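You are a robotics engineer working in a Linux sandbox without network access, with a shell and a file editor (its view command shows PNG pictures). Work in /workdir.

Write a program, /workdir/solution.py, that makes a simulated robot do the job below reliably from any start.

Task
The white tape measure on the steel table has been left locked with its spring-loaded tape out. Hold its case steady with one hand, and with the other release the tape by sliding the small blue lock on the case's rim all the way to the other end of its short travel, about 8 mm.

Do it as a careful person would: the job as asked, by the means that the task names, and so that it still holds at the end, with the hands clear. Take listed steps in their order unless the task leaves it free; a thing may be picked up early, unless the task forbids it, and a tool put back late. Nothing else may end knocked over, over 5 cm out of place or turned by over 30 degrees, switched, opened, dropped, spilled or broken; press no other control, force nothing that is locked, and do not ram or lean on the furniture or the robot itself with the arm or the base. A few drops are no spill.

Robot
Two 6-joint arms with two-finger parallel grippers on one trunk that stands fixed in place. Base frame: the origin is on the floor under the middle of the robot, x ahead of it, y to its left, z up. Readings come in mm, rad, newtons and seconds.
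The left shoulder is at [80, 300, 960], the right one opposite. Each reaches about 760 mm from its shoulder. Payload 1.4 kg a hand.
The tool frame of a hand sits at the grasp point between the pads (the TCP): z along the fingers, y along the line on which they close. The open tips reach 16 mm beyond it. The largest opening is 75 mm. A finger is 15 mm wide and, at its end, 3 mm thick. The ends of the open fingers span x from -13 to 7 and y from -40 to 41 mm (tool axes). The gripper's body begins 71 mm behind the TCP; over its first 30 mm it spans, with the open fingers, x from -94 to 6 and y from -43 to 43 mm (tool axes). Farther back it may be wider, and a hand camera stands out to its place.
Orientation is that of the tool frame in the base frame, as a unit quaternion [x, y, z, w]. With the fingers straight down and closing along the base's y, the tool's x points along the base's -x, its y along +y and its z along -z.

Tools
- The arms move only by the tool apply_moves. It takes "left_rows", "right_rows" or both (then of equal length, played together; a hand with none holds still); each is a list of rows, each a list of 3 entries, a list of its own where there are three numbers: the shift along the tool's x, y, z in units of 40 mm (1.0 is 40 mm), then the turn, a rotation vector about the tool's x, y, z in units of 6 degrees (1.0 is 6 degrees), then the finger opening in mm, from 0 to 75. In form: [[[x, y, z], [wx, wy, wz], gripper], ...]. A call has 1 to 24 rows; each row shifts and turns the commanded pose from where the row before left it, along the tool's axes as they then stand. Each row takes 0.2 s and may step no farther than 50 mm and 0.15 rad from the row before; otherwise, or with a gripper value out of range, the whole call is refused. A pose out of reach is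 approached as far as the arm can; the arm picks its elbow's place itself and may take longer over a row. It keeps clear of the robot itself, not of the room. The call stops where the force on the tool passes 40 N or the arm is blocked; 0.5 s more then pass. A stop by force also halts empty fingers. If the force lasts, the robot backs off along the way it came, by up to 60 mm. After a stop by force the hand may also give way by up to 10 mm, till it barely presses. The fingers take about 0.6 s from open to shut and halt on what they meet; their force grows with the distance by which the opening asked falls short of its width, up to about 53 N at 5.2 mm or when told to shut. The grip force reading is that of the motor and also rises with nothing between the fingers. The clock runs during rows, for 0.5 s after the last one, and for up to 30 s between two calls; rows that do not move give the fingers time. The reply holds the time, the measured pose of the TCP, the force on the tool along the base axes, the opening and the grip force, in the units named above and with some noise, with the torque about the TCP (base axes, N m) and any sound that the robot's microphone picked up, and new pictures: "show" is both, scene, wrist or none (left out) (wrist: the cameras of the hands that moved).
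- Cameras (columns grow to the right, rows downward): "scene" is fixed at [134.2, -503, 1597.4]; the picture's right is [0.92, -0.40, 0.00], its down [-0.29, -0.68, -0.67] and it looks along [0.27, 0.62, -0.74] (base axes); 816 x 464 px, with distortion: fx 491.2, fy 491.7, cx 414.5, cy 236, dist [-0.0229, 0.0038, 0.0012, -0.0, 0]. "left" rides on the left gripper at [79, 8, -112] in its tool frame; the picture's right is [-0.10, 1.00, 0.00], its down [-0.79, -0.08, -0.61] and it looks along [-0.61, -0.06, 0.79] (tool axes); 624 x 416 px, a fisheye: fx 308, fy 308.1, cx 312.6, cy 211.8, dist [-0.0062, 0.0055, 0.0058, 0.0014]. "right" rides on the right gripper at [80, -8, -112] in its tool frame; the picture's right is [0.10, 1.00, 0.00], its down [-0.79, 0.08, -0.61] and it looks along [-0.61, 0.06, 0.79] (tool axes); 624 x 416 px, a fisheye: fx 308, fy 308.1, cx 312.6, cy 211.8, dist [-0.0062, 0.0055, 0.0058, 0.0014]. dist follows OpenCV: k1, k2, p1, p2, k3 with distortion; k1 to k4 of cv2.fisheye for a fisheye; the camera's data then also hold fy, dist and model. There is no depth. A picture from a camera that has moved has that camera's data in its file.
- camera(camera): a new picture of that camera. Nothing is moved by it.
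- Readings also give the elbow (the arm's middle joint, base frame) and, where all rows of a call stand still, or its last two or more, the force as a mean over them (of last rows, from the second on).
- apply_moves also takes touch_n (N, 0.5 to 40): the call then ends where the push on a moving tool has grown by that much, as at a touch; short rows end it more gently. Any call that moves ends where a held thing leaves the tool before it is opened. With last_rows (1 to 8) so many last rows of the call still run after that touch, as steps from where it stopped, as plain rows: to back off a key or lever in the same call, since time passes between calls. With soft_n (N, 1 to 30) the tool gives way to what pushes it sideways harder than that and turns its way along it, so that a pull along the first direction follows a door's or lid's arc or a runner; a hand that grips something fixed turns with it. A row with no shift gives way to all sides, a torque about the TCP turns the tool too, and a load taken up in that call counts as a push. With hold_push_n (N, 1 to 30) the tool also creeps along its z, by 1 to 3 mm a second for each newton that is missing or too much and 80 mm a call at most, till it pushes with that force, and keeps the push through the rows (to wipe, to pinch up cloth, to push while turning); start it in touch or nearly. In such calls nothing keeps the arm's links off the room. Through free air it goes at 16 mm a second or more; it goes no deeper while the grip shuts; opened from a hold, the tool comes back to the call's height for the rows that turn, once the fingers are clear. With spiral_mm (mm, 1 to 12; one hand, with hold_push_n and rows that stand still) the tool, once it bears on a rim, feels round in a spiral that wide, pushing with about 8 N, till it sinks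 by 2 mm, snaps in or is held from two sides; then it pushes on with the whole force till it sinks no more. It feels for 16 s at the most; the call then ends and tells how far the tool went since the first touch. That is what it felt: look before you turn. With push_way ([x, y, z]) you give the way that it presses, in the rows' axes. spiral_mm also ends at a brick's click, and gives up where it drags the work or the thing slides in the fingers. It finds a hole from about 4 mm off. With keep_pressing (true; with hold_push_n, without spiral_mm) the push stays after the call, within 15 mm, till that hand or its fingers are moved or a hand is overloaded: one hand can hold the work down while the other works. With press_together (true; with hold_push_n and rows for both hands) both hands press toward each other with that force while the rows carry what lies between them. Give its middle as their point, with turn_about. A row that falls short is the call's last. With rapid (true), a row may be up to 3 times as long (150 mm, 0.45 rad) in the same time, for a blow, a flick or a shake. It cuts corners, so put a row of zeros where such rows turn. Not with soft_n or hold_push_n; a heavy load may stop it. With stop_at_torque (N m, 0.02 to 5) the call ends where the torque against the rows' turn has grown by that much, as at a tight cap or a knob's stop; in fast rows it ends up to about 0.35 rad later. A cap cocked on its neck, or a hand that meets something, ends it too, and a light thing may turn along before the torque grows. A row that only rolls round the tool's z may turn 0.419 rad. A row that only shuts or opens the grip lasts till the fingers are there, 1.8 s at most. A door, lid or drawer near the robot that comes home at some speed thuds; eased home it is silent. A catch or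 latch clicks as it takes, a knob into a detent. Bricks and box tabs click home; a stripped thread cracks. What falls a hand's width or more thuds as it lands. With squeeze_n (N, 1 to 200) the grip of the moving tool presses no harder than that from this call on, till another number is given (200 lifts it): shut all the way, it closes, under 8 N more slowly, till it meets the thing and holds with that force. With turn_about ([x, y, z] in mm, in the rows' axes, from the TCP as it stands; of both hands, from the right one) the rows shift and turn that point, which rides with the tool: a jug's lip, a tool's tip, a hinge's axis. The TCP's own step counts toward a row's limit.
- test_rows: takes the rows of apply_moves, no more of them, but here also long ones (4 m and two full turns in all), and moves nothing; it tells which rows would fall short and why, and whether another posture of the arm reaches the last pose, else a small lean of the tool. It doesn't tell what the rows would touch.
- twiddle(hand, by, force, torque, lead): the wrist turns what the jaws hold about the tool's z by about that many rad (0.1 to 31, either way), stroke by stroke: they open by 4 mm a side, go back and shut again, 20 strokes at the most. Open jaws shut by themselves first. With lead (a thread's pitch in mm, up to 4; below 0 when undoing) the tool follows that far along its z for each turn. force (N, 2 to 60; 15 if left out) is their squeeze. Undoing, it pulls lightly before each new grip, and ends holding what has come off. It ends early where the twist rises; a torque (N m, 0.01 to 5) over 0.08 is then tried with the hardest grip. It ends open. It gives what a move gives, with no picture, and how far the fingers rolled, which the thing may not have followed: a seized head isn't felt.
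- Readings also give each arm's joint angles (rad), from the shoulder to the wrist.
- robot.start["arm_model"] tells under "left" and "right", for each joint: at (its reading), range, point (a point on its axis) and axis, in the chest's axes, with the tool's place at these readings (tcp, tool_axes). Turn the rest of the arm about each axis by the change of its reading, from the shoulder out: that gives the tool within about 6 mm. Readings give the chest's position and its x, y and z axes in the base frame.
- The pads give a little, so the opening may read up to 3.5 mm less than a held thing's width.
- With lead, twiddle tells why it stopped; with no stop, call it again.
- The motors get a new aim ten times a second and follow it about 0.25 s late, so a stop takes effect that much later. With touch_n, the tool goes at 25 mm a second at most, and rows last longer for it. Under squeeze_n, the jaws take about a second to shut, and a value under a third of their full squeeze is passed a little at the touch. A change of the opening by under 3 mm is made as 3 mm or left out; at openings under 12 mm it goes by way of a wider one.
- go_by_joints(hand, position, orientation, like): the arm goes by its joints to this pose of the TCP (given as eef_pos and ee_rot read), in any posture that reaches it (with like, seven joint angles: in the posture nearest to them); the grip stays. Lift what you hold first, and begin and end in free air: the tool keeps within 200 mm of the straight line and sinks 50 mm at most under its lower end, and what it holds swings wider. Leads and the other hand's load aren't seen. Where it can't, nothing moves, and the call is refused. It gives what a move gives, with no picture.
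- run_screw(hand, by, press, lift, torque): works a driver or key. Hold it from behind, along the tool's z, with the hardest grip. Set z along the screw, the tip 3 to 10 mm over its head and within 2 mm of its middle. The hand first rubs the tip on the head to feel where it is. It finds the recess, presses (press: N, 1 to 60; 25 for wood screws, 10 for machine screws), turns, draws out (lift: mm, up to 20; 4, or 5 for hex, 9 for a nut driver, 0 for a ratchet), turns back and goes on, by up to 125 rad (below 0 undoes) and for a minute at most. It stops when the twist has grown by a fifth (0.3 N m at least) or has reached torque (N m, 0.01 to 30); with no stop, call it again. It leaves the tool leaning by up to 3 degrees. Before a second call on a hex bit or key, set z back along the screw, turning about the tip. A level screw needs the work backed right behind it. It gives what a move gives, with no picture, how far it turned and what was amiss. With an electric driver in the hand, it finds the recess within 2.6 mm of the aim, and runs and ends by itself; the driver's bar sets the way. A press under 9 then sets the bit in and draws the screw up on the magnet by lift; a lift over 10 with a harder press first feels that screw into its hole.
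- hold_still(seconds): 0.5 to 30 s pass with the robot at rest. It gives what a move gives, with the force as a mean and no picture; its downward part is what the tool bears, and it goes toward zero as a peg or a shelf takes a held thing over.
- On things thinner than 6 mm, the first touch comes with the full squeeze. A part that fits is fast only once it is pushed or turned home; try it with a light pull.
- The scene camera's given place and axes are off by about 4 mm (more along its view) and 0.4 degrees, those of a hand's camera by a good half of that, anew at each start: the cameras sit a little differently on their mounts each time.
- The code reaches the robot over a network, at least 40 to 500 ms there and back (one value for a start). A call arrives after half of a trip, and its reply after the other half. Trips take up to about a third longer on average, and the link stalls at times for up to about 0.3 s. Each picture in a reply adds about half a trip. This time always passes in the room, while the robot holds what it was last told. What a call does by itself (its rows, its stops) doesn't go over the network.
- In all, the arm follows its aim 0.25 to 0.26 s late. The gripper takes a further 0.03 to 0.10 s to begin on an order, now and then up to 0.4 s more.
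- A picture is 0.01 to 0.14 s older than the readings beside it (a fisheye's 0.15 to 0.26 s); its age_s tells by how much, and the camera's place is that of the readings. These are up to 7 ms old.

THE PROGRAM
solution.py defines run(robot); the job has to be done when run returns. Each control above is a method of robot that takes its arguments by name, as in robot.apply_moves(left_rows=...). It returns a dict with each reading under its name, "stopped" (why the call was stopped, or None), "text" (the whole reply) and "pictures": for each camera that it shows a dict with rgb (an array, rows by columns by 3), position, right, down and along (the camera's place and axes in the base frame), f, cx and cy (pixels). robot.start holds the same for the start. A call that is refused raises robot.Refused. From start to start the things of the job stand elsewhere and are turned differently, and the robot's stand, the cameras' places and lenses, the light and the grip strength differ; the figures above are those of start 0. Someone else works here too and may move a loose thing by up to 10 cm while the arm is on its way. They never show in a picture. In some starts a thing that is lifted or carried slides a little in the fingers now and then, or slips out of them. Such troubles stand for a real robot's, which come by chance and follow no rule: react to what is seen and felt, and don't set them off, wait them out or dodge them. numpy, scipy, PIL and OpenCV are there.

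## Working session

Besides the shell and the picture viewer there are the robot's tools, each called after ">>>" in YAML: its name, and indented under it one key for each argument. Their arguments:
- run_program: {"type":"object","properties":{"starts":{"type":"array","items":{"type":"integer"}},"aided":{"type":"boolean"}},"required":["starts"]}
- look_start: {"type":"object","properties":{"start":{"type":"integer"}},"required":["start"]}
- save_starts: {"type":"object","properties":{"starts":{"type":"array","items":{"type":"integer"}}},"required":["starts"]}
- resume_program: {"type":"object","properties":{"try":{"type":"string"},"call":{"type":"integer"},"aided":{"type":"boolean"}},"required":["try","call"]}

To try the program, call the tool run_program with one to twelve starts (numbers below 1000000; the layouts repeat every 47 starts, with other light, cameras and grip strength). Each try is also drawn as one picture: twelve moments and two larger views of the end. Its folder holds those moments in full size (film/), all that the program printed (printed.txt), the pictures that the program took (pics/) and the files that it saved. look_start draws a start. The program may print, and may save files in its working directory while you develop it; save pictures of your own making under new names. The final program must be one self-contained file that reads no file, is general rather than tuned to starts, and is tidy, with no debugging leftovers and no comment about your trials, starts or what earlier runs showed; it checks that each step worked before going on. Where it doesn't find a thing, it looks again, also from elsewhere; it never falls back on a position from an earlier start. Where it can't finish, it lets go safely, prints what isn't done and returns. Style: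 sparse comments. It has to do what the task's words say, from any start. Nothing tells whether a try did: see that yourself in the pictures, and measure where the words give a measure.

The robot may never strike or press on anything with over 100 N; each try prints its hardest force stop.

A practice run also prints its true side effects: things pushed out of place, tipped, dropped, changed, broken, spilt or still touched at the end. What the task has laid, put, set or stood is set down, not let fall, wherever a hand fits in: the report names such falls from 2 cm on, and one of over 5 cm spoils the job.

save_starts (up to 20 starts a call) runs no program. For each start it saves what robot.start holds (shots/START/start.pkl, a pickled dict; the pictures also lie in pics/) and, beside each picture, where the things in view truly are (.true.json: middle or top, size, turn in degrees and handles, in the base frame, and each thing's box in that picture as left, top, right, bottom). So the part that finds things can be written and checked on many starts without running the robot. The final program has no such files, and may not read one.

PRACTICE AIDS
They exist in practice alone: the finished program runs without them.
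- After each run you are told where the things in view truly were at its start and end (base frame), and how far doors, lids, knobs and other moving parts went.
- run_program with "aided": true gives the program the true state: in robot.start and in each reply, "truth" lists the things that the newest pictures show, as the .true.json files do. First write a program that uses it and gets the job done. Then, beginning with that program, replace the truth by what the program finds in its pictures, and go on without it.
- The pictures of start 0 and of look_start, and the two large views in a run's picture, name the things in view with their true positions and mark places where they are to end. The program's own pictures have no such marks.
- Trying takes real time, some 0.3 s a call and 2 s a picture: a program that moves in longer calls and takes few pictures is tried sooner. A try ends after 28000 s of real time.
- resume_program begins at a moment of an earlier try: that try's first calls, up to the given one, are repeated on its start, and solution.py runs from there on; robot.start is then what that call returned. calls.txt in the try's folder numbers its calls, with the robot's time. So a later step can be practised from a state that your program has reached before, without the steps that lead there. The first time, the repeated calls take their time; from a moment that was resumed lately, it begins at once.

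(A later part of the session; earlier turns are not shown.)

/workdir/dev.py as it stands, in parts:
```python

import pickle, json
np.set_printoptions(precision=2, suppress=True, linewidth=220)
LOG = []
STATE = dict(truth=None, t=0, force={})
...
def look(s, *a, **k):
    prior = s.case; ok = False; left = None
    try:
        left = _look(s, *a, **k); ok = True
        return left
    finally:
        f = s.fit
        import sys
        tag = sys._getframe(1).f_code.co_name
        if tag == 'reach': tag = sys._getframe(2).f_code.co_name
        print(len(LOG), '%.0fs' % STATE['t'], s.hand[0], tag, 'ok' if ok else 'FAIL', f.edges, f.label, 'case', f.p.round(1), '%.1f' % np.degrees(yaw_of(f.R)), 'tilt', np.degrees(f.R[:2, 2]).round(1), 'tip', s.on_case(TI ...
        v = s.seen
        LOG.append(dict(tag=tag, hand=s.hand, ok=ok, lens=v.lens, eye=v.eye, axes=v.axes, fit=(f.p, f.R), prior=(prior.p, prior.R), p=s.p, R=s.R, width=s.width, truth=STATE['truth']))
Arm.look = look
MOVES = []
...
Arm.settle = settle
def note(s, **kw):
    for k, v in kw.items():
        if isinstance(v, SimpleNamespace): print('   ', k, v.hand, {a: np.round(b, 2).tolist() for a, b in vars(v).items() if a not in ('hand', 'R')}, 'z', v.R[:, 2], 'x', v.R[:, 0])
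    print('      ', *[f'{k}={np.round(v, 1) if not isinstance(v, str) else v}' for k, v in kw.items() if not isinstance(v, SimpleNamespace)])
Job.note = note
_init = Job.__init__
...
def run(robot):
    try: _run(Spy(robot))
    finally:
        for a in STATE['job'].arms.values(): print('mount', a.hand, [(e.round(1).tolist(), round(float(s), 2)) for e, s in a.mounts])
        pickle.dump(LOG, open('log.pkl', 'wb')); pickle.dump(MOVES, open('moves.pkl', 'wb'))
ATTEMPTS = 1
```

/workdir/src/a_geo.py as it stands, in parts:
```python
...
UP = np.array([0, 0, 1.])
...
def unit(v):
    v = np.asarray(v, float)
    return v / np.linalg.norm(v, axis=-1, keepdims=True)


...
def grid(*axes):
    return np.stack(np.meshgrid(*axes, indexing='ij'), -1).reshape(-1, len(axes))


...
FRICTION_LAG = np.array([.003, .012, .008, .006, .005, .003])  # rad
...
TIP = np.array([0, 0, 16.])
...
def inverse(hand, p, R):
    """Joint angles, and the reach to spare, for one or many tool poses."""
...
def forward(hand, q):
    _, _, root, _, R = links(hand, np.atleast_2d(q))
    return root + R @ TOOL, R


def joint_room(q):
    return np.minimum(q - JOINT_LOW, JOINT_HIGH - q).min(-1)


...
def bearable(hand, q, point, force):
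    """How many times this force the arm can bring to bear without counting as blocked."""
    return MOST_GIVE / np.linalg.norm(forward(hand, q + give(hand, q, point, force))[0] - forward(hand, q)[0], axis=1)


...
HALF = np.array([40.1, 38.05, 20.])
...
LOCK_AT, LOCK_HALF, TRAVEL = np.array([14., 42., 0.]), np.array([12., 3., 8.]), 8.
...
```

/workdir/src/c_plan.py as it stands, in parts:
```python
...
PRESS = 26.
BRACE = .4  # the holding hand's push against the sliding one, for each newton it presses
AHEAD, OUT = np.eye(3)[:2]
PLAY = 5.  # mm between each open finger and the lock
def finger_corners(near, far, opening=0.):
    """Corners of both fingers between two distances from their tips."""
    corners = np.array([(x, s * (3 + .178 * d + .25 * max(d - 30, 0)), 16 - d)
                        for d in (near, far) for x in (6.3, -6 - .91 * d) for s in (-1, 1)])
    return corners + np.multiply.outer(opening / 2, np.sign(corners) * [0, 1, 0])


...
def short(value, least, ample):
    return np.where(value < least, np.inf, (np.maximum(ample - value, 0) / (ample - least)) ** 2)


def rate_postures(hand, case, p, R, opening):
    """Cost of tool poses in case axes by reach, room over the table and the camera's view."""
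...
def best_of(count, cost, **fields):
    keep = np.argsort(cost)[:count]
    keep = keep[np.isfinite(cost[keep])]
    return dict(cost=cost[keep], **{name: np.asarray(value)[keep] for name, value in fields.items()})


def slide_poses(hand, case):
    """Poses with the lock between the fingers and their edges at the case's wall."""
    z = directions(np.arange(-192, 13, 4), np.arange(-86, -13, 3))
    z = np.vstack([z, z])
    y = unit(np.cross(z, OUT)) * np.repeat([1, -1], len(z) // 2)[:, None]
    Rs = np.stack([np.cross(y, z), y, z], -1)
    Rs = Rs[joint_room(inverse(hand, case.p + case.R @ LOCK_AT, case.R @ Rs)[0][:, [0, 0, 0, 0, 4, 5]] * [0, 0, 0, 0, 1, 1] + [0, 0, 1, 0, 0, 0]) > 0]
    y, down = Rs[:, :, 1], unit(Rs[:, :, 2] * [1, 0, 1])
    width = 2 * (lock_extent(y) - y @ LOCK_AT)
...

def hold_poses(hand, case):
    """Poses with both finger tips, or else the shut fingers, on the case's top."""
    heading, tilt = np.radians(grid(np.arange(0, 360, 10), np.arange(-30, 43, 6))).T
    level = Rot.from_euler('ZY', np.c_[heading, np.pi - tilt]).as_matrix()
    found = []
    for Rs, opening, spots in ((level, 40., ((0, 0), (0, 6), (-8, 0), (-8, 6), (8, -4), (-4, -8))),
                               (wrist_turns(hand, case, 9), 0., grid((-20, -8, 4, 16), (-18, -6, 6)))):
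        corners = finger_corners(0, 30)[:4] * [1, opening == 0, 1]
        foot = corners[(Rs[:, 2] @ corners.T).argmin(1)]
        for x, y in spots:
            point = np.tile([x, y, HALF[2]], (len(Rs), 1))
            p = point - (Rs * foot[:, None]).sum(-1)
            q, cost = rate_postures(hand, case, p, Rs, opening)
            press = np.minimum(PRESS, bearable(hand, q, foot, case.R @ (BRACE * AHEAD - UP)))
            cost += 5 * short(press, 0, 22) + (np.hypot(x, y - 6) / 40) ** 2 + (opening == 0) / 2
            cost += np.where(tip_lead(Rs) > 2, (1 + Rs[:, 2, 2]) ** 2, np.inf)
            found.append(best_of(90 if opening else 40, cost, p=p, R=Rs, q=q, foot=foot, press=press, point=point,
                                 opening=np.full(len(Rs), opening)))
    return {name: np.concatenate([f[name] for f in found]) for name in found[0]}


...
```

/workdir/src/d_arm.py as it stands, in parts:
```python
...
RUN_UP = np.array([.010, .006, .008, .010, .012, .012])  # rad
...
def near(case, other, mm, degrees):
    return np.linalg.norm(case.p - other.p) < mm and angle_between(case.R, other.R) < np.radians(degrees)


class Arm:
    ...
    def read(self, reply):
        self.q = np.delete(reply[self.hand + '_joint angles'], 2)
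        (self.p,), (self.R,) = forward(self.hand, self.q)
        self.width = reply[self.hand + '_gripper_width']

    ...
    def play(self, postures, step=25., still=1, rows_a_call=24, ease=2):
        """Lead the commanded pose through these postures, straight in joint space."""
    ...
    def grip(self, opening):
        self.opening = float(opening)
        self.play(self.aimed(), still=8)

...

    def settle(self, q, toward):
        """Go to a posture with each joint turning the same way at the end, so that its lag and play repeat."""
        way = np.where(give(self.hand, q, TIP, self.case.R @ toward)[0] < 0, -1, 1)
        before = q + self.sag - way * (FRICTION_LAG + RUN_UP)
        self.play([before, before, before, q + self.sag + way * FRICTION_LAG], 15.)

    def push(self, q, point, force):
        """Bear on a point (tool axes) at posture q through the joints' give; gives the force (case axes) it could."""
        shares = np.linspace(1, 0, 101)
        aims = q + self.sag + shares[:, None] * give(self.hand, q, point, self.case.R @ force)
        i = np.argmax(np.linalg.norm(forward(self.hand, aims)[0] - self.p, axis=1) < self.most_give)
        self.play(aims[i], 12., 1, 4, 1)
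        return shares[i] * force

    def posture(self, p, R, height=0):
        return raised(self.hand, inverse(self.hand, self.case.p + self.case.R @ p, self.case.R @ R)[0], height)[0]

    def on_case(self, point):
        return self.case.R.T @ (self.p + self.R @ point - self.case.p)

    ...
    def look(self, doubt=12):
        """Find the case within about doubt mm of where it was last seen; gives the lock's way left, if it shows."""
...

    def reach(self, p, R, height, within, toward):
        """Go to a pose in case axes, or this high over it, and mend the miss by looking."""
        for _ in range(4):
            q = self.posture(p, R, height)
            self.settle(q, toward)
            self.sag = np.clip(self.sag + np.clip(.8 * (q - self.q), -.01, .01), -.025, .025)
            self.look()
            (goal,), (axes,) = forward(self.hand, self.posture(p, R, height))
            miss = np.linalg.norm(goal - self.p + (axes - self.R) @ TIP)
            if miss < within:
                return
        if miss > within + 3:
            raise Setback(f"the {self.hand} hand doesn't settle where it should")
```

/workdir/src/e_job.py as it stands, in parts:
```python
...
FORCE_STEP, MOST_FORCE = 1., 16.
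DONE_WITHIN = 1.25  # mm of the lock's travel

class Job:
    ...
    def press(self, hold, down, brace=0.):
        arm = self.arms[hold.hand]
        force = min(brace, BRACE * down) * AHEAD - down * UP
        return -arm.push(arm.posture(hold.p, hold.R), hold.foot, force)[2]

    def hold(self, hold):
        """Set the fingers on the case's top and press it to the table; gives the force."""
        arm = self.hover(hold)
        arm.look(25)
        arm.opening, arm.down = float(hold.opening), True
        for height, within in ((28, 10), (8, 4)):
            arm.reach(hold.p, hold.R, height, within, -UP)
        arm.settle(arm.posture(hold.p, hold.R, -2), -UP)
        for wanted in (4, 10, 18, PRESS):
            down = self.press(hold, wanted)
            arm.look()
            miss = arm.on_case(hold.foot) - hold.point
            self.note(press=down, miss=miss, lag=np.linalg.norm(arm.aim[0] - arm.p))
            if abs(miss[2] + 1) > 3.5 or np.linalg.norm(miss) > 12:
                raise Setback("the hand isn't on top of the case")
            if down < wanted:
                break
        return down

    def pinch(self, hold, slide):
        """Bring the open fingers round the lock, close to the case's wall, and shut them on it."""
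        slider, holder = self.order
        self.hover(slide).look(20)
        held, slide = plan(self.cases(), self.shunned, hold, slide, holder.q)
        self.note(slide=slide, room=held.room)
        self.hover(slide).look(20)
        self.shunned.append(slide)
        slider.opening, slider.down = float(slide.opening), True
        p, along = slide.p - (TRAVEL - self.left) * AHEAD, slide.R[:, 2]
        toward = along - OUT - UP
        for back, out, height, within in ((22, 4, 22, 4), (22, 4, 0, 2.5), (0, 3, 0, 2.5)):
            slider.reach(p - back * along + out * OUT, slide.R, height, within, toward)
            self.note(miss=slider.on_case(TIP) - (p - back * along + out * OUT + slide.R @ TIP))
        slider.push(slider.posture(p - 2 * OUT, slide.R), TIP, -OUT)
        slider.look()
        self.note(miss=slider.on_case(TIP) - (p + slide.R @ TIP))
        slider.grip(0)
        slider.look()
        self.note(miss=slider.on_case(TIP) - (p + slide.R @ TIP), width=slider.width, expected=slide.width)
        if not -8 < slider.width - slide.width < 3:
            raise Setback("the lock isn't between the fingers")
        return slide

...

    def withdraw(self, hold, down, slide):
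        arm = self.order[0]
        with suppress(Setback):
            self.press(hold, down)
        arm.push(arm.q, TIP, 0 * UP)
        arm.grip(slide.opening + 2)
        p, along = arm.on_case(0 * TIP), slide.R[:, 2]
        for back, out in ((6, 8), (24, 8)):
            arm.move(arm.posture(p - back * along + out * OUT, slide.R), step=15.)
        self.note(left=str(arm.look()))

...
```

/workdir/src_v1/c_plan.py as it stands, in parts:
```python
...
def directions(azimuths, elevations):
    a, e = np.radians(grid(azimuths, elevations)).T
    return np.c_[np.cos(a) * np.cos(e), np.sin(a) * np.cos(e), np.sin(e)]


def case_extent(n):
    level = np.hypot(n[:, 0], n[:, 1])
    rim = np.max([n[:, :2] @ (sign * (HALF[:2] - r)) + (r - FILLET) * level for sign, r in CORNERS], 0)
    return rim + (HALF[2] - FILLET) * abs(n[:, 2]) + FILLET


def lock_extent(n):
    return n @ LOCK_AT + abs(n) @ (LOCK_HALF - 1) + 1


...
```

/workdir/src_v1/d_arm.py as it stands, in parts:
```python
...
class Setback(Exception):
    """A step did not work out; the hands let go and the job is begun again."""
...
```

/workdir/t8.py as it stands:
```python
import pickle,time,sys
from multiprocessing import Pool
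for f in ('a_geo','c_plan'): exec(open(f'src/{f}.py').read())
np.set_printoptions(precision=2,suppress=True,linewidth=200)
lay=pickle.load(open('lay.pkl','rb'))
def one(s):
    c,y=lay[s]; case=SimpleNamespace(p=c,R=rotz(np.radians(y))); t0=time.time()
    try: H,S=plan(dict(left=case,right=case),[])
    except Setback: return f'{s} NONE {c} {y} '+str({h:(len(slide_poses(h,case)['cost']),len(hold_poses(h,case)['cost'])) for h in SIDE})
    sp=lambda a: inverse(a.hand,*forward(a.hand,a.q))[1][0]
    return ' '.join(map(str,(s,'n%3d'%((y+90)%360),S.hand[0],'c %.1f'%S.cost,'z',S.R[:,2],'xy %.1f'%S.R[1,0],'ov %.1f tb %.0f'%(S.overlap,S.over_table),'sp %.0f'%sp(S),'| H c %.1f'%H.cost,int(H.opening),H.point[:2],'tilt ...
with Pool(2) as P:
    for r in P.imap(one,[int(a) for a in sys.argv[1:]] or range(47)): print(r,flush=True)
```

```bash
cd /workdir && python3 - <<'E'
s=open('src/c_plan.py').read()
a=s.index('def slide_poses'); b=s.index('def hold_poses')
s=s[:a]+'''def lock_overlap(p, Rs):
    """How deep within both pads lies a part of the lock that they can hold by: an edge, or a face nearly flat to them."""
    spots = grid(np.linspace(-1, 1, 5), [1], np.linspace(-1, 1, 5))
    u, v, w = np.moveaxis((LOCK_AT + LOCK_HALF * spots - p[:, None]) @ Rs - TIP, -1, 0)
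    inside = np.min([-w, 6.3 - u, (u + 6 - .91 * w) / 1.35, w + 26], 0)
    facing = np.trunc(spots) * Rs[:, None, :, 1]
    holds = [((s * facing).max(2) > .78) | (s * v == (s * v).max(1, keepdims=True)) for s in (-1, 1)]
    return np.min([np.where(hold, inside, -9).max(1) for hold in holds], 0)


def slide_poses(hand, case):
    """Poses with the lock between the open fingers and their edges at the case's wall."""
    z = np.tile(directions(np.arange(-200, 21, 4), np.arange(-86, -13, 3)), (2, 1))
    y = unit(np.cross(z, OUT)) * np.repeat([1, -1], len(z) // 2)[:, None]
    Rs = np.stack([np.cross(y, z), y, z], -1)
    Rs = Rs[joint_room(inverse(hand, case.p + case.R @ LOCK_AT, case.R @ Rs)[0]) > -.2]
    down = unit(Rs[:, :, 2] * [1, 0, 1])
    opening = 2 * (lock_extent(Rs[:, :, 1]) - Rs[:, :, 1] @ LOCK_AT + PLAY)
    parts = [finger_corners(d, d + 30, opening) @ Rs.swapaxes(1, 2) for d in (0, 30)]
    normals = directions(np.arange(60, 121, 5), np.arange(-8, 89, 4))
    apart = [case_extent(normals) + TRAVEL * np.maximum(normals[:, 0], 0) - (part @ normals.T).min(1) for part in parts]
    lowest = np.min([part[..., 2].min(1) for part in parts], 0)
    found = []
    for depth in np.arange(-4, 15, 1.5):
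        p = (LOCK_AT + depth * down - Rs @ TIP) * [1, 0, 1]
        p[:, 1] = np.max([((a - p @ normals.T) / normals[:, 1]).min(1) for a in apart], 0)
        overlap, shallow, over_table = lock_overlap(p, Rs), lock_overlap(p - 4 * down, Rs), p[:, 2] + lowest + HALF[2]
        q, cost = rate_postures(hand, case, p, Rs, 0)
        cost += 3 * short(overlap, 2.5, 6.5) + short(shallow, -1.5, 6.5) + short(over_table, 0, 5)
        found.append((cost, p, q, overlap, over_table))
    cost, p, q, overlap, over_table = (np.array(x) for x in zip(*found))
    pick = cost.argmin(0), np.arange(len(Rs))
    return best_of(250, cost[pick], p=p[pick], R=Rs, q=q[pick], opening=opening, overlap=overlap[pick], over_table=over_table[pick])


'''+s[b:]
open('src/c_plan.py','w').write(s)
E
sed -i "s/'ov %.1f tb %.0f'%(S.overlap,S.over_table)/'tip',(S.p+S.R@TIP).round(),'ov %.1f tb %.0f'%(S.overlap,S.over_table)/" t8.py; OMP_NUM_THREADS=1 python3 t8.py
```

```text
0 n210 r c 1.2 z [ 0.16 -0.62 -0.77] xy 0.8 tip [14. 44. -2.] ov 5.9 tb 10 sp 47 | H c 1.3 0 [ 16. -18.] tilt 28 sp 49 N 17 room 23 3.7s
1 n356 r c 2.5 z [-0.86  0.18 -0.48] xy -1.0 tip [15. 47.  0.] ov 5.0 tb 2 sp 18 | H c 1.9 0 [-8. -6.] tilt 48 sp 28 N 12 room 44 1.6s
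2 n 27 l c 1.4 z [ 0.79 -0.05 -0.62] xy -1.0 tip [16. 44. -1.] ov 6.5 tb 2 sp 31 | H c 1.9 0 [ 4. -6.] tilt 39 sp 38 N 11 room 36 1.9s
3 n308 r c 0.1 z [-0.41 -0.12 -0.91] xy -1.0 tip [11. 44. -6.] ov 6.0 tb 4 sp 33 | H c 0.5 40 [-4. -8.] tilt 30 sp 56 N 17 room 26 3.2s
4 n269 r c 1.2 z [-0.07 -0.64 -0.77] xy 0.8 tip [14. 44. -0.] ov 6.1 tb 14 sp 34 | H c 1.5 0 [ 4. -6.] tilt 48 sp 45 N 13 room 37 3.8s
5 n301 r c 2.6 z [-0.9  -0.   -0.44] xy -1.0 tip [15. 44.  0.] ov 6.3 tb 2 sp 12 | H c 1.7 0 [16. -6.] tilt 43 sp 36 N 13 room 36 2.0s
6 n 96 l c 2.5 z [ 0.4  -0.51 -0.77] xy -0.9 tip [16. 43. -3.] ov 4.8 tb 4 sp 33 | H c 1.6 0 [-8. -6.] tilt 47 sp 46 N 13 room 36 2.7s
7 n 23 l c 5.4 z [ 0.92  0.06 -0.39] xy -1.0 tip [10. 48.  2.] ov 4.0 tb 3 sp 5 | H c 4.0 0 [ 4. -6.] tilt 62 sp 25 N 6 room 42 1.6s
8 n302 r c 0.2 z [-0.4  -0.14 -0.91] xy -1.0 tip [11. 44. -6.] ov 5.7 tb 4 sp 59 | H c 1.0 40 [-4. -8.] tilt 30 sp 18 N 16 room 28 3.4s
9 n345 r c 2.7 z [-0.88  0.19 -0.44] xy -1.0 tip [15. 47.  0.] ov 5.3 tb 2 sp 19 | H c 1.7 0 [-8. -6.] tilt 41 sp 36 N 12 room 41 1.6s
10 n285 r c 0.9 z [-0.51 -0.23 -0.83] xy -1.0 tip [11. 44. -4.] ov 5.3 tb 3 sp 28 | H c 1.9 0 [ 4. -6.] tilt 54 sp 33 N 12 room 34 2.5s
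11 n227 l c 1.0 z [-0.79 -0.   -0.62] xy -1.0 tip [12. 44. -1.] ov 6.5 tb 2 sp 171 | H c 1.5 0 [-20.  -6.] tilt 40 sp 39 N 15 room 24 6.5s
12 n221 r c 1.2 z [-0.07 -0.64 -0.77] xy 0.8 tip [14. 44. -0.] ov 6.1 tb 14 sp 109 | H c 1.1 0 [ 4. -6.] tilt 43 sp 40 N 16 room 32 6.5s
13 n155 l c 1.2 z [-0.16 -0.62 -0.77] xy 0.8 tip [14. 44. -2.] ov 5.9 tb 10 sp 154 | H c 1.5 0 [-8. -6.] tilt 47 sp 36 N 14 room 34 6.2s
14 n351 r c 0.1 z [-0.42  0.03 -0.91] xy -1.0 tip [11. 45. -6.] ov 6.3 tb 5 sp 32 | H c 0.9 0 [-8. -6.] tilt 34 sp 34 N 17 room 29 1.8s
15 n149 l c 1.2 z [-0.16 -0.62 -0.77] xy 0.8 tip [14. 44. -2.] ov 5.9 tb 10 sp 112 | H c 0.9 0 [ -8. -18.] tilt 31 sp 68 N 26 room 27 6.7s
16 n209 r c 1.3 z [ 0.16 -0.62 -0.77] xy 0.8 tip [14. 44. -2.] ov 5.9 tb 10 sp 33 | H c 1.9 0 [16. -6.] tilt 48 sp 39 N 13 room 26 2.8s
17 n295 r c 0.0 z [-0.3  -0.13 -0.95] xy -1.0 tip [12. 44. -6.] ov 6.1 tb 7 sp 37 | H c 1.6 0 [ 4. -6.] tilt 48 sp 25 N 14 room 32 2.4s
18 n217 l c 3.2 z [-0.42 -0.54 -0.73] xy 0.8 tip [12. 47. -4.] ov 3.8 tb 2 sp 197 | H c 4.9 0 [-20.   6.] tilt 63 sp 7 N 8 room 10 2.8s
19 n304 r c 0.0 z [-0.27 -0.04 -0.96] xy -1.0 tip [12. 44. -6.] ov 6.6 tb 8 sp 44 | H c 1.7 0 [  4. -18.] tilt 48 sp 31 N 14 room 38 2.4s
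20 n189 l c 1.2 z [-0.16 -0.62 -0.77] xy 0.8 tip [14. 44. -2.] ov 5.9 tb 10 sp 120 | H c 3.8 0 [-20.   6.] tilt 63 sp 16 N 9 room 25 2.2s
21 n309 r c 0.1 z [-0.41 -0.12 -0.91] xy -1.0 tip [11. 44. -6.] ov 6.0 tb 4 sp 40 | H c 0.3 40 [-4. -8.] tilt 30 sp 41 N 19 room 25 3.4s
22 n291 r c 0.4 z [-0.4  -0.25 -0.88] xy -1.0 tip [12. 44. -5.] ov 5.3 tb 5 sp 74 | H c 0.4 40 [-4. -8.] tilt 30 sp 43 N 17 room 30 6.3s
23 n130 l c 1.2 z [-0.07 -0.64 -0.77] xy 0.8 tip [14. 44. -0.] ov 6.1 tb 14 sp 59 | H c 2.4 0 [-20.  -6.] tilt 44 sp 33 N 11 room 33 2.6s
24 n285 r c 1.3 z [-0.79 -0.05 -0.62] xy -1.0 tip [12. 44. -1.] ov 6.5 tb 2 sp 44 | H c 1.1 40 [ 8. -4.] tilt 30 sp 32 N 14 room 32 3.3s
25 n128 l c 1.2 z [-0.07 -0.64 -0.77] xy 0.8 tip [14. 44. -0.] ov 6.1 tb 14 sp 123 | H c 1.7 0 [-8. -6.] tilt 47 sp 36 N 12 room 33 3.1s
26 n156 l c 1.2 z [-0.16 -0.62 -0.77] xy 0.8 tip [14. 44. -2.] ov 5.9 tb 10 sp 60 | H c 2.0 0 [-20.  -6.] tilt 47 sp 31 N 12 room 32 3.6s
27 n 41 l c 0.7 z [ 0.47  0.   -0.88] xy -1.0 tip [17. 44. -6.] ov 6.9 tb 4 sp 22 | H c 4.2 0 [  4. -18.] tilt 62 sp 28 N 6 room 34 1.6s
28 n 36 l c 0.5 z [ 0.47 -0.03 -0.88] xy -1.0 tip [17. 44. -6.] ov 6.7 tb 4 sp 32 | H c 1.7 0 [ 4. -6.] tilt 39 sp 55 N 12 room 29 2.0s
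29 n352 r c 2.2 z [-0.86  0.18 -0.48] xy -1.0 tip [15. 47.  0.] ov 5.0 tb 2 sp 33 | H c 0.3 40 [-4. -8.] tilt 30 sp 42 N 19 room 23 1.7s
30 n327 r c 3.1 z [-0.9   0.19 -0.39] xy -1.0 tip [16. 47.  1.] ov 5.6 tb 2 sp 15 | H c 0.6 40 [-4. -8.] tilt 30 sp 28 N 16 room 33 1.8s
31 n263 r c 1.1 z [ 0.02 -0.56 -0.83] xy 0.8 tip [14. 46. -3.] ov 5.4 tb 13 sp 58 | H c 1.5 0 [ 4. -6.] tilt 48 sp 34 N 13 room 35 3.9s
32 n222 r c 1.2 z [ 0.07 -0.64 -0.77] xy 0.8 tip [14. 44. -0.] ov 6.1 tb 14 sp 40 | H c 1.2 0 [ -8. -18.] tilt 39 sp 47 N 17 room 34 5.4s
33 n219 r c 1.5 z [ 0.11 -0.63 -0.77] xy 0.8 tip [14. 44. -0.] ov 5.9 tb 13 sp 21 | H c 3.1 0 [16. -6.] tilt 48 sp 28 N 9 room 27 4.1s
34 n114 l c 1.4 z [ 0.16 -0.62 -0.77] xy 0.8 tip [14. 44. -2.] ov 5.9 tb 10 sp 26 | H c 2.0 0 [-20.  -6.] tilt 47 sp 32 N 12 room 27 2.3s
35 n 39 l c 1.5 z [ 0.85  0.   -0.53] xy -1.0 tip [14. 44. -0.] ov 6.4 tb 2 sp 35 | H c 2.1 0 [ 4. -6.] tilt 47 sp 44 N 11 room 37 1.8s
36 n121 l c 1.2 z [ 0.07 -0.64 -0.77] xy 0.8 tip [14. 44. -0.] ov 6.1 tb 14 sp 33 | H c 2.4 0 [-8. -6.] tilt 55 sp 27 N 10 room 31 2.2s
37 n154 l c 1.2 z [-0.16 -0.62 -0.77] xy 0.8 tip [14. 44. -2.] ov 5.9 tb 10 sp 108 | H c 0.8 0 [-8. -6.] tilt 40 sp 33 N 20 room 32 6.0s
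38 n179 l c 1.2 z [-0.16 -0.62 -0.77] xy 0.8 tip [14. 44. -2.] ov 5.9 tb 10 sp 166 | H c 0.9 0 [-20.  -6.] tilt 40 sp 33 N 21 room 30 4.2s
39 n126 l c 1.1 z [-0.02 -0.56 -0.83] xy 0.8 tip [14. 46. -3.] ov 5.4 tb 13 sp 116 | H c 2.2 0 [-20.  -6.] tilt 47 sp 33 N 11 room 30 2.7s
40 n 41 l c 0.1 z [ 0.37 -0.08 -0.93] xy -1.0 tip [16. 44. -6.] ov 6.2 tb 6 sp 41 | H c 1.9 0 [16. -6.] tilt 39 sp 43 N 12 room 31 2.4s
41 n337 r c 3.0 z [-0.9   0.19 -0.39] xy -1.0 tip [16. 47.  1.] ov 5.6 tb 2 sp 17 | H c 1.9 0 [ 4. -6.] tilt 41 sp 30 N 11 room 37 1.6s
42 n226 r c 1.9 z [ 0.02 -0.64 -0.77] xy 0.8 tip [14. 43.  1.] ov 6.1 tb 16 sp 11 | H c 1.2 0 [ 4. -6.] tilt 43 sp 41 N 15 room 25 4.8s
43 n109 l c 1.8 z [ 0.2  -0.61 -0.77] xy 0.8 tip [15. 45. -3.] ov 5.2 tb 8 sp 17 | H c 1.4 0 [-8. -6.] tilt 47 sp 59 N 14 room 30 2.7s
44 n 33 l c 1.3 z [ 0.77 -0.16 -0.62] xy -1.0 tip [16. 44. -1.] ov 5.9 tb 1 sp 44 | H c 1.4 0 [ 4. -6.] tilt 31 sp 39 N 13 room 35 1.9s
45 n 77 l c 1.0 z [ 0.53 -0.19 -0.83] xy -1.0 tip [17. 44. -5.] ov 5.7 tb 2 sp 29 | H c 2.3 0 [-8. -6.] tilt 59 sp 35 N 11 room 33 2.2s
46 n187 r c 1.5 z [ 0.2  -0.61 -0.77] xy 0.8 tip [15. 45. -3.] ov 5.2 tb 8 sp 59 | H c 4.2 0 [16. -6.] tilt 62 sp 27 N 7 room 15 2.2s
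```

```bash
cd /workdir && python3 - <<'E'
s=open('src/d_arm.py').read()
a=s.index('    def settle('); b=s.index('    def push(')
s=s[:a]+'''    def settle(self, q, approach):
        """End at a posture by this last stretch (case axes), each joint taking a run-up so that its lag and play repeat."""
        (p,), (R,) = forward(self.hand, q)
        stretch = q - inverse(self.hand, p - self.case.R @ approach, R)[0][0]
        way = np.where(stretch < 0, -1, 1)
        before, lag = q + self.sag - way * np.maximum(abs(stretch), RUN_UP), way * FRICTION_LAG
        self.play([before - lag] * 3 + [before + lag, q + self.sag + lag], 12.)

'''+s[b:]
s=s.replace("def reach(self, p, R, height, within, toward):","def reach(self, p, R, approach, within, height=0):").replace("self.settle(q, toward)","self.settle(q, approach)")
s=s.replace("np.clip(.8 * (q - self.q), -.01, .01)","np.clip(.6 * (q - self.q), -.008, .008)")
open('src/d_arm.py','w').write(s)

s=open('src/e_job.py').read()
s=s.replace("arm.reach(hold.p, hold.R, height, within, -UP)","arm.reach(hold.p, hold.R, -8 * UP, within, height)").replace("arm.settle(arm.posture(hold.p, hold.R, -2), -UP)","arm.settle(arm.posture(hold.p, hold.R, -2), -8 * UP)")
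a=s.index("        p, along = slide.p - (TRAVEL"); b=s.index('    def withdraw(')
s=s[:a]+'''        p, way = slide.p - (TRAVEL - self.left) * AHEAD - OUT, unit(slide.R[:, 2] - .25 * OUT)
        for back, run_up, within, height in ((22, 8, 4, 22), (22, 8, 2, 0), (0, 18, 2.5, 0)):
            slider.reach(p - back * way, slide.R, run_up * way, within, height)
            self.note(miss=slider.on_case(TIP) - (p - back * way + slide.R @ TIP))
        slider.grip(0)
        slider.look()
        self.note(miss=slider.on_case(TIP) - (p + slide.R @ TIP), width=slider.width, expected=slide.opening - 2 * PLAY)
        if not THINNEST < slider.width < slide.opening - PLAY:
            raise Setback("the lock isn't between the fingers")
        return slide

    def slide(self, hold, down, slide):
        """Draw the lock along, harder whenever it stands still and braced by the holding hand, till it is at its stop."""
        arm = self.order[0]
        before, start = arm.case, arm.on_case(0 * TIP)
        point = slide.R.T @ (LOCK_AT - slide.p)
        most_weight = np.clip(16 - down, 0, .6 * bearable(arm.hand, arm.q[None], point, -UP)[0])
        force, moved_at, gone = 2, 4, 0
        while force < MOST_FORCE:
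            weight = min(most_weight, force - 2)
            arm.push(arm.posture(start - (gone + 2) * AHEAD, slide.R), point, -force * AHEAD - weight * UP)
            with suppress(Setback):
                self.press(hold, down, .6 * (force - 1))
            left = arm.look()
            off = start - arm.on_case(0 * TIP)
            last, gone = gone, off[0]
            self.note(force=force, weight=weight, gone=gone, left=str(left), off=-off, shift=arm.case.p - before.p, lag=np.linalg.norm(arm.aim[0] - arm.p), width=arm.width)
            if not near(arm.case, before, 18, 10):
                raise Setback('the case slipped')
            if gone > TRAVEL + 6 or np.linalg.norm(off[1:]) > 8 or arm.width < THINNEST:
                raise Setback('the fingers slipped off the lock')
            if gone > last + .8:
                moved_at = force
            elif gone > self.left - .5 or gone > self.left - 2.5 and force > moved_at + 2:
                return
            else:
                force += FORCE_STEP

'''+s[b:]
s=s.replace("DONE_WITHIN =","THINNEST = 10.  # mm between the fingers while they have the lock\nDONE_WITHIN =")
open('src/e_job.py','w').write(s)
s=open('src/c_plan.py').read()
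s=s.replace("BRACE = .4 ","BRACE = .33 ").replace("(np.hypot(x, y - 6) / 40) ** 2","(np.hypot(x + 6, y - 6) / 40) ** 2")
open('src/c_plan.py','w').write(s)
s=open('dev.py').read()
s=s.replace("import pickle, json\n","""import pickle, json, builtins
_out = open('log.txt', 'w'); BRIEF = []
def print(*a):
    builtins.print(*a, file=_out); _out.flush()
    if str(a[0]).startswith(('Setback', 'Not done', 'The lock')): BRIEF.append(str(a[0])[:110].replace('Setback: ', '!'))
""")
s=s.replace("def note(s, **kw):\n","""def note(s, **kw):
    if 'press' in kw: STATE['N'] = kw['press']
    if 'expected' in kw: BRIEF.append('N%.0f looks %d miss %s w%.0f/%.0f:' % (STATE['N'], len(LOG), kw['miss'].round(1).tolist(), kw['width'], kw['expected']))
    if 'gone' in kw and (kw['gone'] > .8 or kw['force'] > 14): BRIEF.append('%d>%.1f' % (kw['force'], kw['gone']))
""")
s=s.replace("        pickle.dump(LOG,","        builtins.print(' '.join(BRIEF))\n        pickle.dump(LOG,")
s=s.replace("        s.seen","        s.seen").replace("        v = s.seen\n","        v = s.seen\n        if tag == 'check': BRIEF.append(f'L={left}')\n")
s=s.replace("ATTEMPTS = 1","ATTEMPTS = 2")
open('dev.py','w').write(s)
E
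./mk.sh
```

```text
(no output)
```

>>> run_program:
  starts: [29,0,5,7,2,18]
  aided: true

```text
start 29: the program ran to its end; ended at 208 s after 159 calls; force stops 2, the hardest at 40 N; side effects: none; picture: runs/018_start29/film.png
truly, at the start (base frame, mm): second tape measure middle [541.0, 99.0, 885.0], turned -98.0 degrees; second tape lock slider middle [581.0, 79.0, 885.0], slid to 8.0 (shut 0.0, open 8.0); second first tape length middle [507.0, 92.0, 885.0], slid to -0.0 (shut 0.0, open 55.0); second fourth tape length middle [503.0, 57.0, 885.0], slid to 35.5 (shut 0.0, open 220.0); second tape hook middle [492.0, -8.0, 885.0], slid to 90.5 (shut 0.0, open 275.0)
truly, at the end (base frame, mm): second tape measure middle [540.0, 103.0, 885.0], turned -95.0 degrees; second tape lock slider middle [581.0, 91.0, 885.0], slid to 3.2 (shut 0.0, open 8.0); second tape hook middle [504.0, 84.0, 885.0], slid to -0.0 (shut 0.0, open 275.0)
truly, parts that move: second tape lock slider slides from 0 (shut) to 8 (open) mm: 8 at the start, 3.2 to 8 on the way, 3.2 at the end; second first tape length slides from 0 (shut) to 55 (open) mm: -0 at the start, -0 to -0 on the way, -0 at the end; second fourth tape length slides from 0 (shut) to 220 (open) mm: 35.5 at the start, -0 to 35.5 on the way, -0 at the end; second tape hook slides from 0 (shut) to 275 (open) mm: 90.5 at the start, -0 to 90.5 on the way, -0 at the end; second third tape length slides from 0 (shut) to 165 (open) mm: -0 at the start, -0 to -0 on the way, -0 at the end
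N18 looks 16 miss [0.2, 1.7, -1.3] w25/26: 4>1.0 5>1.7 6>1.7 7>1.9 !the right arm was held up: stopped in row 4 (right hand): the force on the tool passed its limit at 4 !the right arm was held up: stopped in row 4 (right hand): the force on the tool passed its limit at 4 !the left hand doesn't settle where it should. Not done: the lock isn't known to be at the other end.

start 0: the program ran to its end; ended at 186 s after 129 calls; force stops 0; side effects: none; picture: runs/018_start0/film.png
truly, at the start (base frame, mm): second tape measure middle [493.0, 166.0, 885.0], turned 120.0 degrees; second tape lock slider middle [450.0, 157.0, 885.0], slid to 8.0 (shut 0.0, open 8.0); second tape hook middle [467.0, 281.0, 885.0], slid to 90.5 (shut 0.0, open 275.0); second fourth tape length middle [498.0, 222.0, 885.0], slid to 35.5 (shut 0.0, open 220.0)
truly, at the end (base frame, mm): second tape measure middle [493.0, 166.0, 885.0], turned 120.0 degrees; second tape lock slider middle [454.0, 150.0, 885.0], slid to 0.0 (shut 0.0, open 8.0); second tape hook middle [512.0, 202.0, 885.0], slid to -0.0 (shut 0.0, open 275.0)
truly, parts that move: second tape lock slider slides from 0 (shut) to 8 (open) mm: 8 at the start, -0 to 8 on the way, 0 at the end; second tape hook slides from 0 (shut) to 275 (open) mm: 90.5 at the start, -0 to 90.5 on the way, -0 at the end; second fourth tape length slides from 0 (shut) to 220 (open) mm: 35.5 at the start, -0 to 35.5 on the way, -0 at the end
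N26 looks 15 miss [-0.3, 0.2, 1.5] w25/26: 4>1.1 5>4.2 !the tape measure isn't where it was. L=0.0 The lock is at the other end and the tape is released.

start 5: the program ran to its end; ended at 193 s after 179 calls; force stops 0; side effects: none; picture: runs/018_start5/film.png
truly, at the start (base frame, mm): second tape measure middle [621.0, 244.0, 885.0], turned -149.0 degrees; second tape lock slider middle [631.0, 201.0, 885.0], slid to 8.0 (shut 0.0, open 8.0); second tape hook middle [507.0, 215.0, 885.0], slid to 90.5 (shut 0.0, open 275.0); second fourth tape length middle [564.0, 248.0, 885.0], slid to 35.5 (shut 0.0, open 220.0)
truly, at the end (base frame, mm): second tape measure middle [623.0, 247.0, 885.0], turned -138.0 degrees; second tape lock slider middle [647.0, 212.0, 885.0], slid to 0.0 (shut 0.0, open 8.0); second tape hook middle [584.0, 258.0, 885.0], slid to -0.0 (shut 0.0, open 275.0)
truly, parts that move: second tape lock slider slides from 0 (shut) to 8 (open) mm: 8 at the start, -0 to 8 on the way, 0 at the end; second tape hook slides from 0 (shut) to 275 (open) mm: 90.5 at the start, -0 to 90.5 on the way, -0 at the end; second fourth tape length slides from 0 (shut) to 220 (open) mm: 35.5 at the start, -0 to 35.5 on the way, -0 at the end; second third tape length slides from 0 (shut) to 165 (open) mm: -0 at the start, -0 to -0 on the way, -0 at the end; second first tape length slides from 0 (shut) to 55 (open) mm: -0 at the start, -0 to -0 on the way, -0 at the end
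N15 looks 18 miss [0.2, 0.6, -2.1] w21/24: 4>1.6 4>3.0 4>4.1 4>4.6 5>4.5 6>4.6 7>4.7 8>4.6 9>4.3 10>4.9 !the case slipped. L=-0.25 The lock is at the other end and the tape is released.

start 7: the program ran to its end; ended at 28 s after 22 calls; force stops 0; side effects: none; picture: runs/018_start7/film.png
truly, at the start (base frame, mm): second tape measure middle [621.0, 186.0, 885.0], turned -67.0 degrees; second tape lock slider middle [665.0, 189.0, 885.0], slid to 8.0 (shut 0.0, open 8.0); second first tape length middle [595.0, 163.0, 885.0], slid to -0.0 (shut 0.0, open 55.0); second fourth tape length middle [609.0, 131.0, 885.0], slid to 35.5 (shut 0.0, open 220.0); second tape hook middle [632.0, 69.0, 885.0], slid to 90.5 (shut 0.0, open 275.0)
truly, at the end (base frame, mm): second tape measure middle [621.0, 186.0, 885.0], turned -67.0 degrees; second tape lock slider middle [665.0, 189.0, 885.0], slid to 8.0 (shut 0.0, open 8.0); second fourth tape length middle [609.0, 131.0, 885.0], slid to 35.5 (shut 0.0, open 220.0); second tape hook middle [632.0, 69.0, 885.0], slid to 90.5 (shut 0.0, open 275.0)
truly, parts that move: second tape lock slider slides from 0 (shut) to 8 (open) mm: 8 at the start, 8 to 8 on the way, 8 at the end; second first tape length slides from 0 (shut) to 55 (open) mm: -0 at the start, -0 to -0 on the way, -0 at the end; second fourth tape length slides from 0 (shut) to 220 (open) mm: 35.5 at the start, 35.5 to 35.5 on the way, 35.5 at the end; second tape hook slides from 0 (shut) to 275 (open) mm: 90.5 at the start, 90.5 to 90.5 on the way, 90.5 at the end
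!the hands can't both reach the tape measure. !the hands can't both reach the tape measure. Not done: the lock isn't known to be at the other end.

start 2: the program ran to its end; ended at 282 s after 240 calls; force stops 0; side effects: none; picture: runs/018_start2/film.png
truly, at the start (base frame, mm): second tape measure middle [556.0, 23.0, 885.0], turned -63.0 degrees; second tape lock slider middle [600.0, 29.0, 885.0], slid to 8.0 (shut 0.0, open 8.0); second tape hook middle [576.0, -93.0, 885.0], slid to 90.5 (shut 0.0, open 275.0); second fourth tape length middle [548.0, -33.0, 885.0], slid to 35.5 (shut 0.0, open 220.0)
truly, at the end (base frame, mm): second tape measure middle [555.0, 19.0, 885.0], turned -66.0 degrees; second tape lock slider middle [599.0, 23.0, 885.0], slid to 8.0 (shut 0.0, open 8.0); second tape hook middle [569.0, -97.0, 885.0], slid to 89.5 (shut 0.0, open 275.0); second fourth tape length middle [544.0, -36.0, 885.0], slid to 34.5 (shut 0.0, open 220.0)
truly, parts that move: second tape lock slider slides from 0 (shut) to 8 (open) mm: 8 at the start, 7.9 to 8 on the way, 8 at the end; second tape hook slides from 0 (shut) to 275 (open) mm: 90.5 at the start, 89.5 to 90.5 on the way, 89.5 at the end; second fourth tape length slides from 0 (shut) to 220 (open) mm: 35.5 at the start, 34.5 to 35.5 on the way, 34.5 at the end
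N13 looks 17 miss [-0.2, 2.4, -0.7] w26/27: !the left arm was held up: stopped in row 2 (left hand): the held thing left the tool; the commanded p L=9.0 !the lock is 9 mm short of its stop. N14 looks 36 miss [1.8, 2.6, -2.6] w23/24: !the left arm was held up: stopped in row 2 (left hand): the held thing left the tool; the commanded p L=8.5 !the lock is 8 mm short of its stop. Not done: the lock isn't known to be at the other end.

start 18: the program ran to its end; ended at 138 s after 101 calls; force stops 0; side effects: none; picture: runs/018_start18/film.png
truly, at the start (base frame, mm): second tape measure middle [564.0, 228.0, 885.0], turned 127.0 degrees; second tape lock slider middle [522.0, 214.0, 885.0], slid to 8.0 (shut 0.0, open 8.0); second tape hook middle [523.0, 338.0, 885.0], slid to 90.5 (shut 0.0, open 275.0); second fourth tape length middle [561.0, 285.0, 885.0], slid to 35.5 (shut 0.0, open 220.0)
truly, at the end (base frame, mm): second tape measure middle [564.0, 228.0, 885.0], turned 127.0 degrees; second tape lock slider middle [522.0, 214.0, 885.0], slid to 8.0 (shut 0.0, open 8.0); second fourth tape length middle [561.0, 285.0, 885.0], slid to 35.3 (shut 0.0, open 220.0); second tape hook middle [523.0, 338.0, 885.0], slid to 90.3 (shut 0.0, open 275.0)
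truly, parts that move: second tape lock slider slides from 0 (shut) to 8 (open) mm: 8 at the start, 8 to 8 on the way, 8 at the end; second tape hook slides from 0 (shut) to 275 (open) mm: 90.5 at the start, 90.3 to 90.5 on the way, 90.3 at the end; second fourth tape length slides from 0 (shut) to 220 (open) mm: 35.5 at the start, 35.3 to 35.5 on the way, 35.3 at the end
!the right arm was held up: stopped in row 2 (right hand): the arm was blocked (hand on something outs !the right arm was held up: stopped in row 3 (right hand): the arm was blocked (hand on something outs Not done: the lock isn't known to be at the other end.
```

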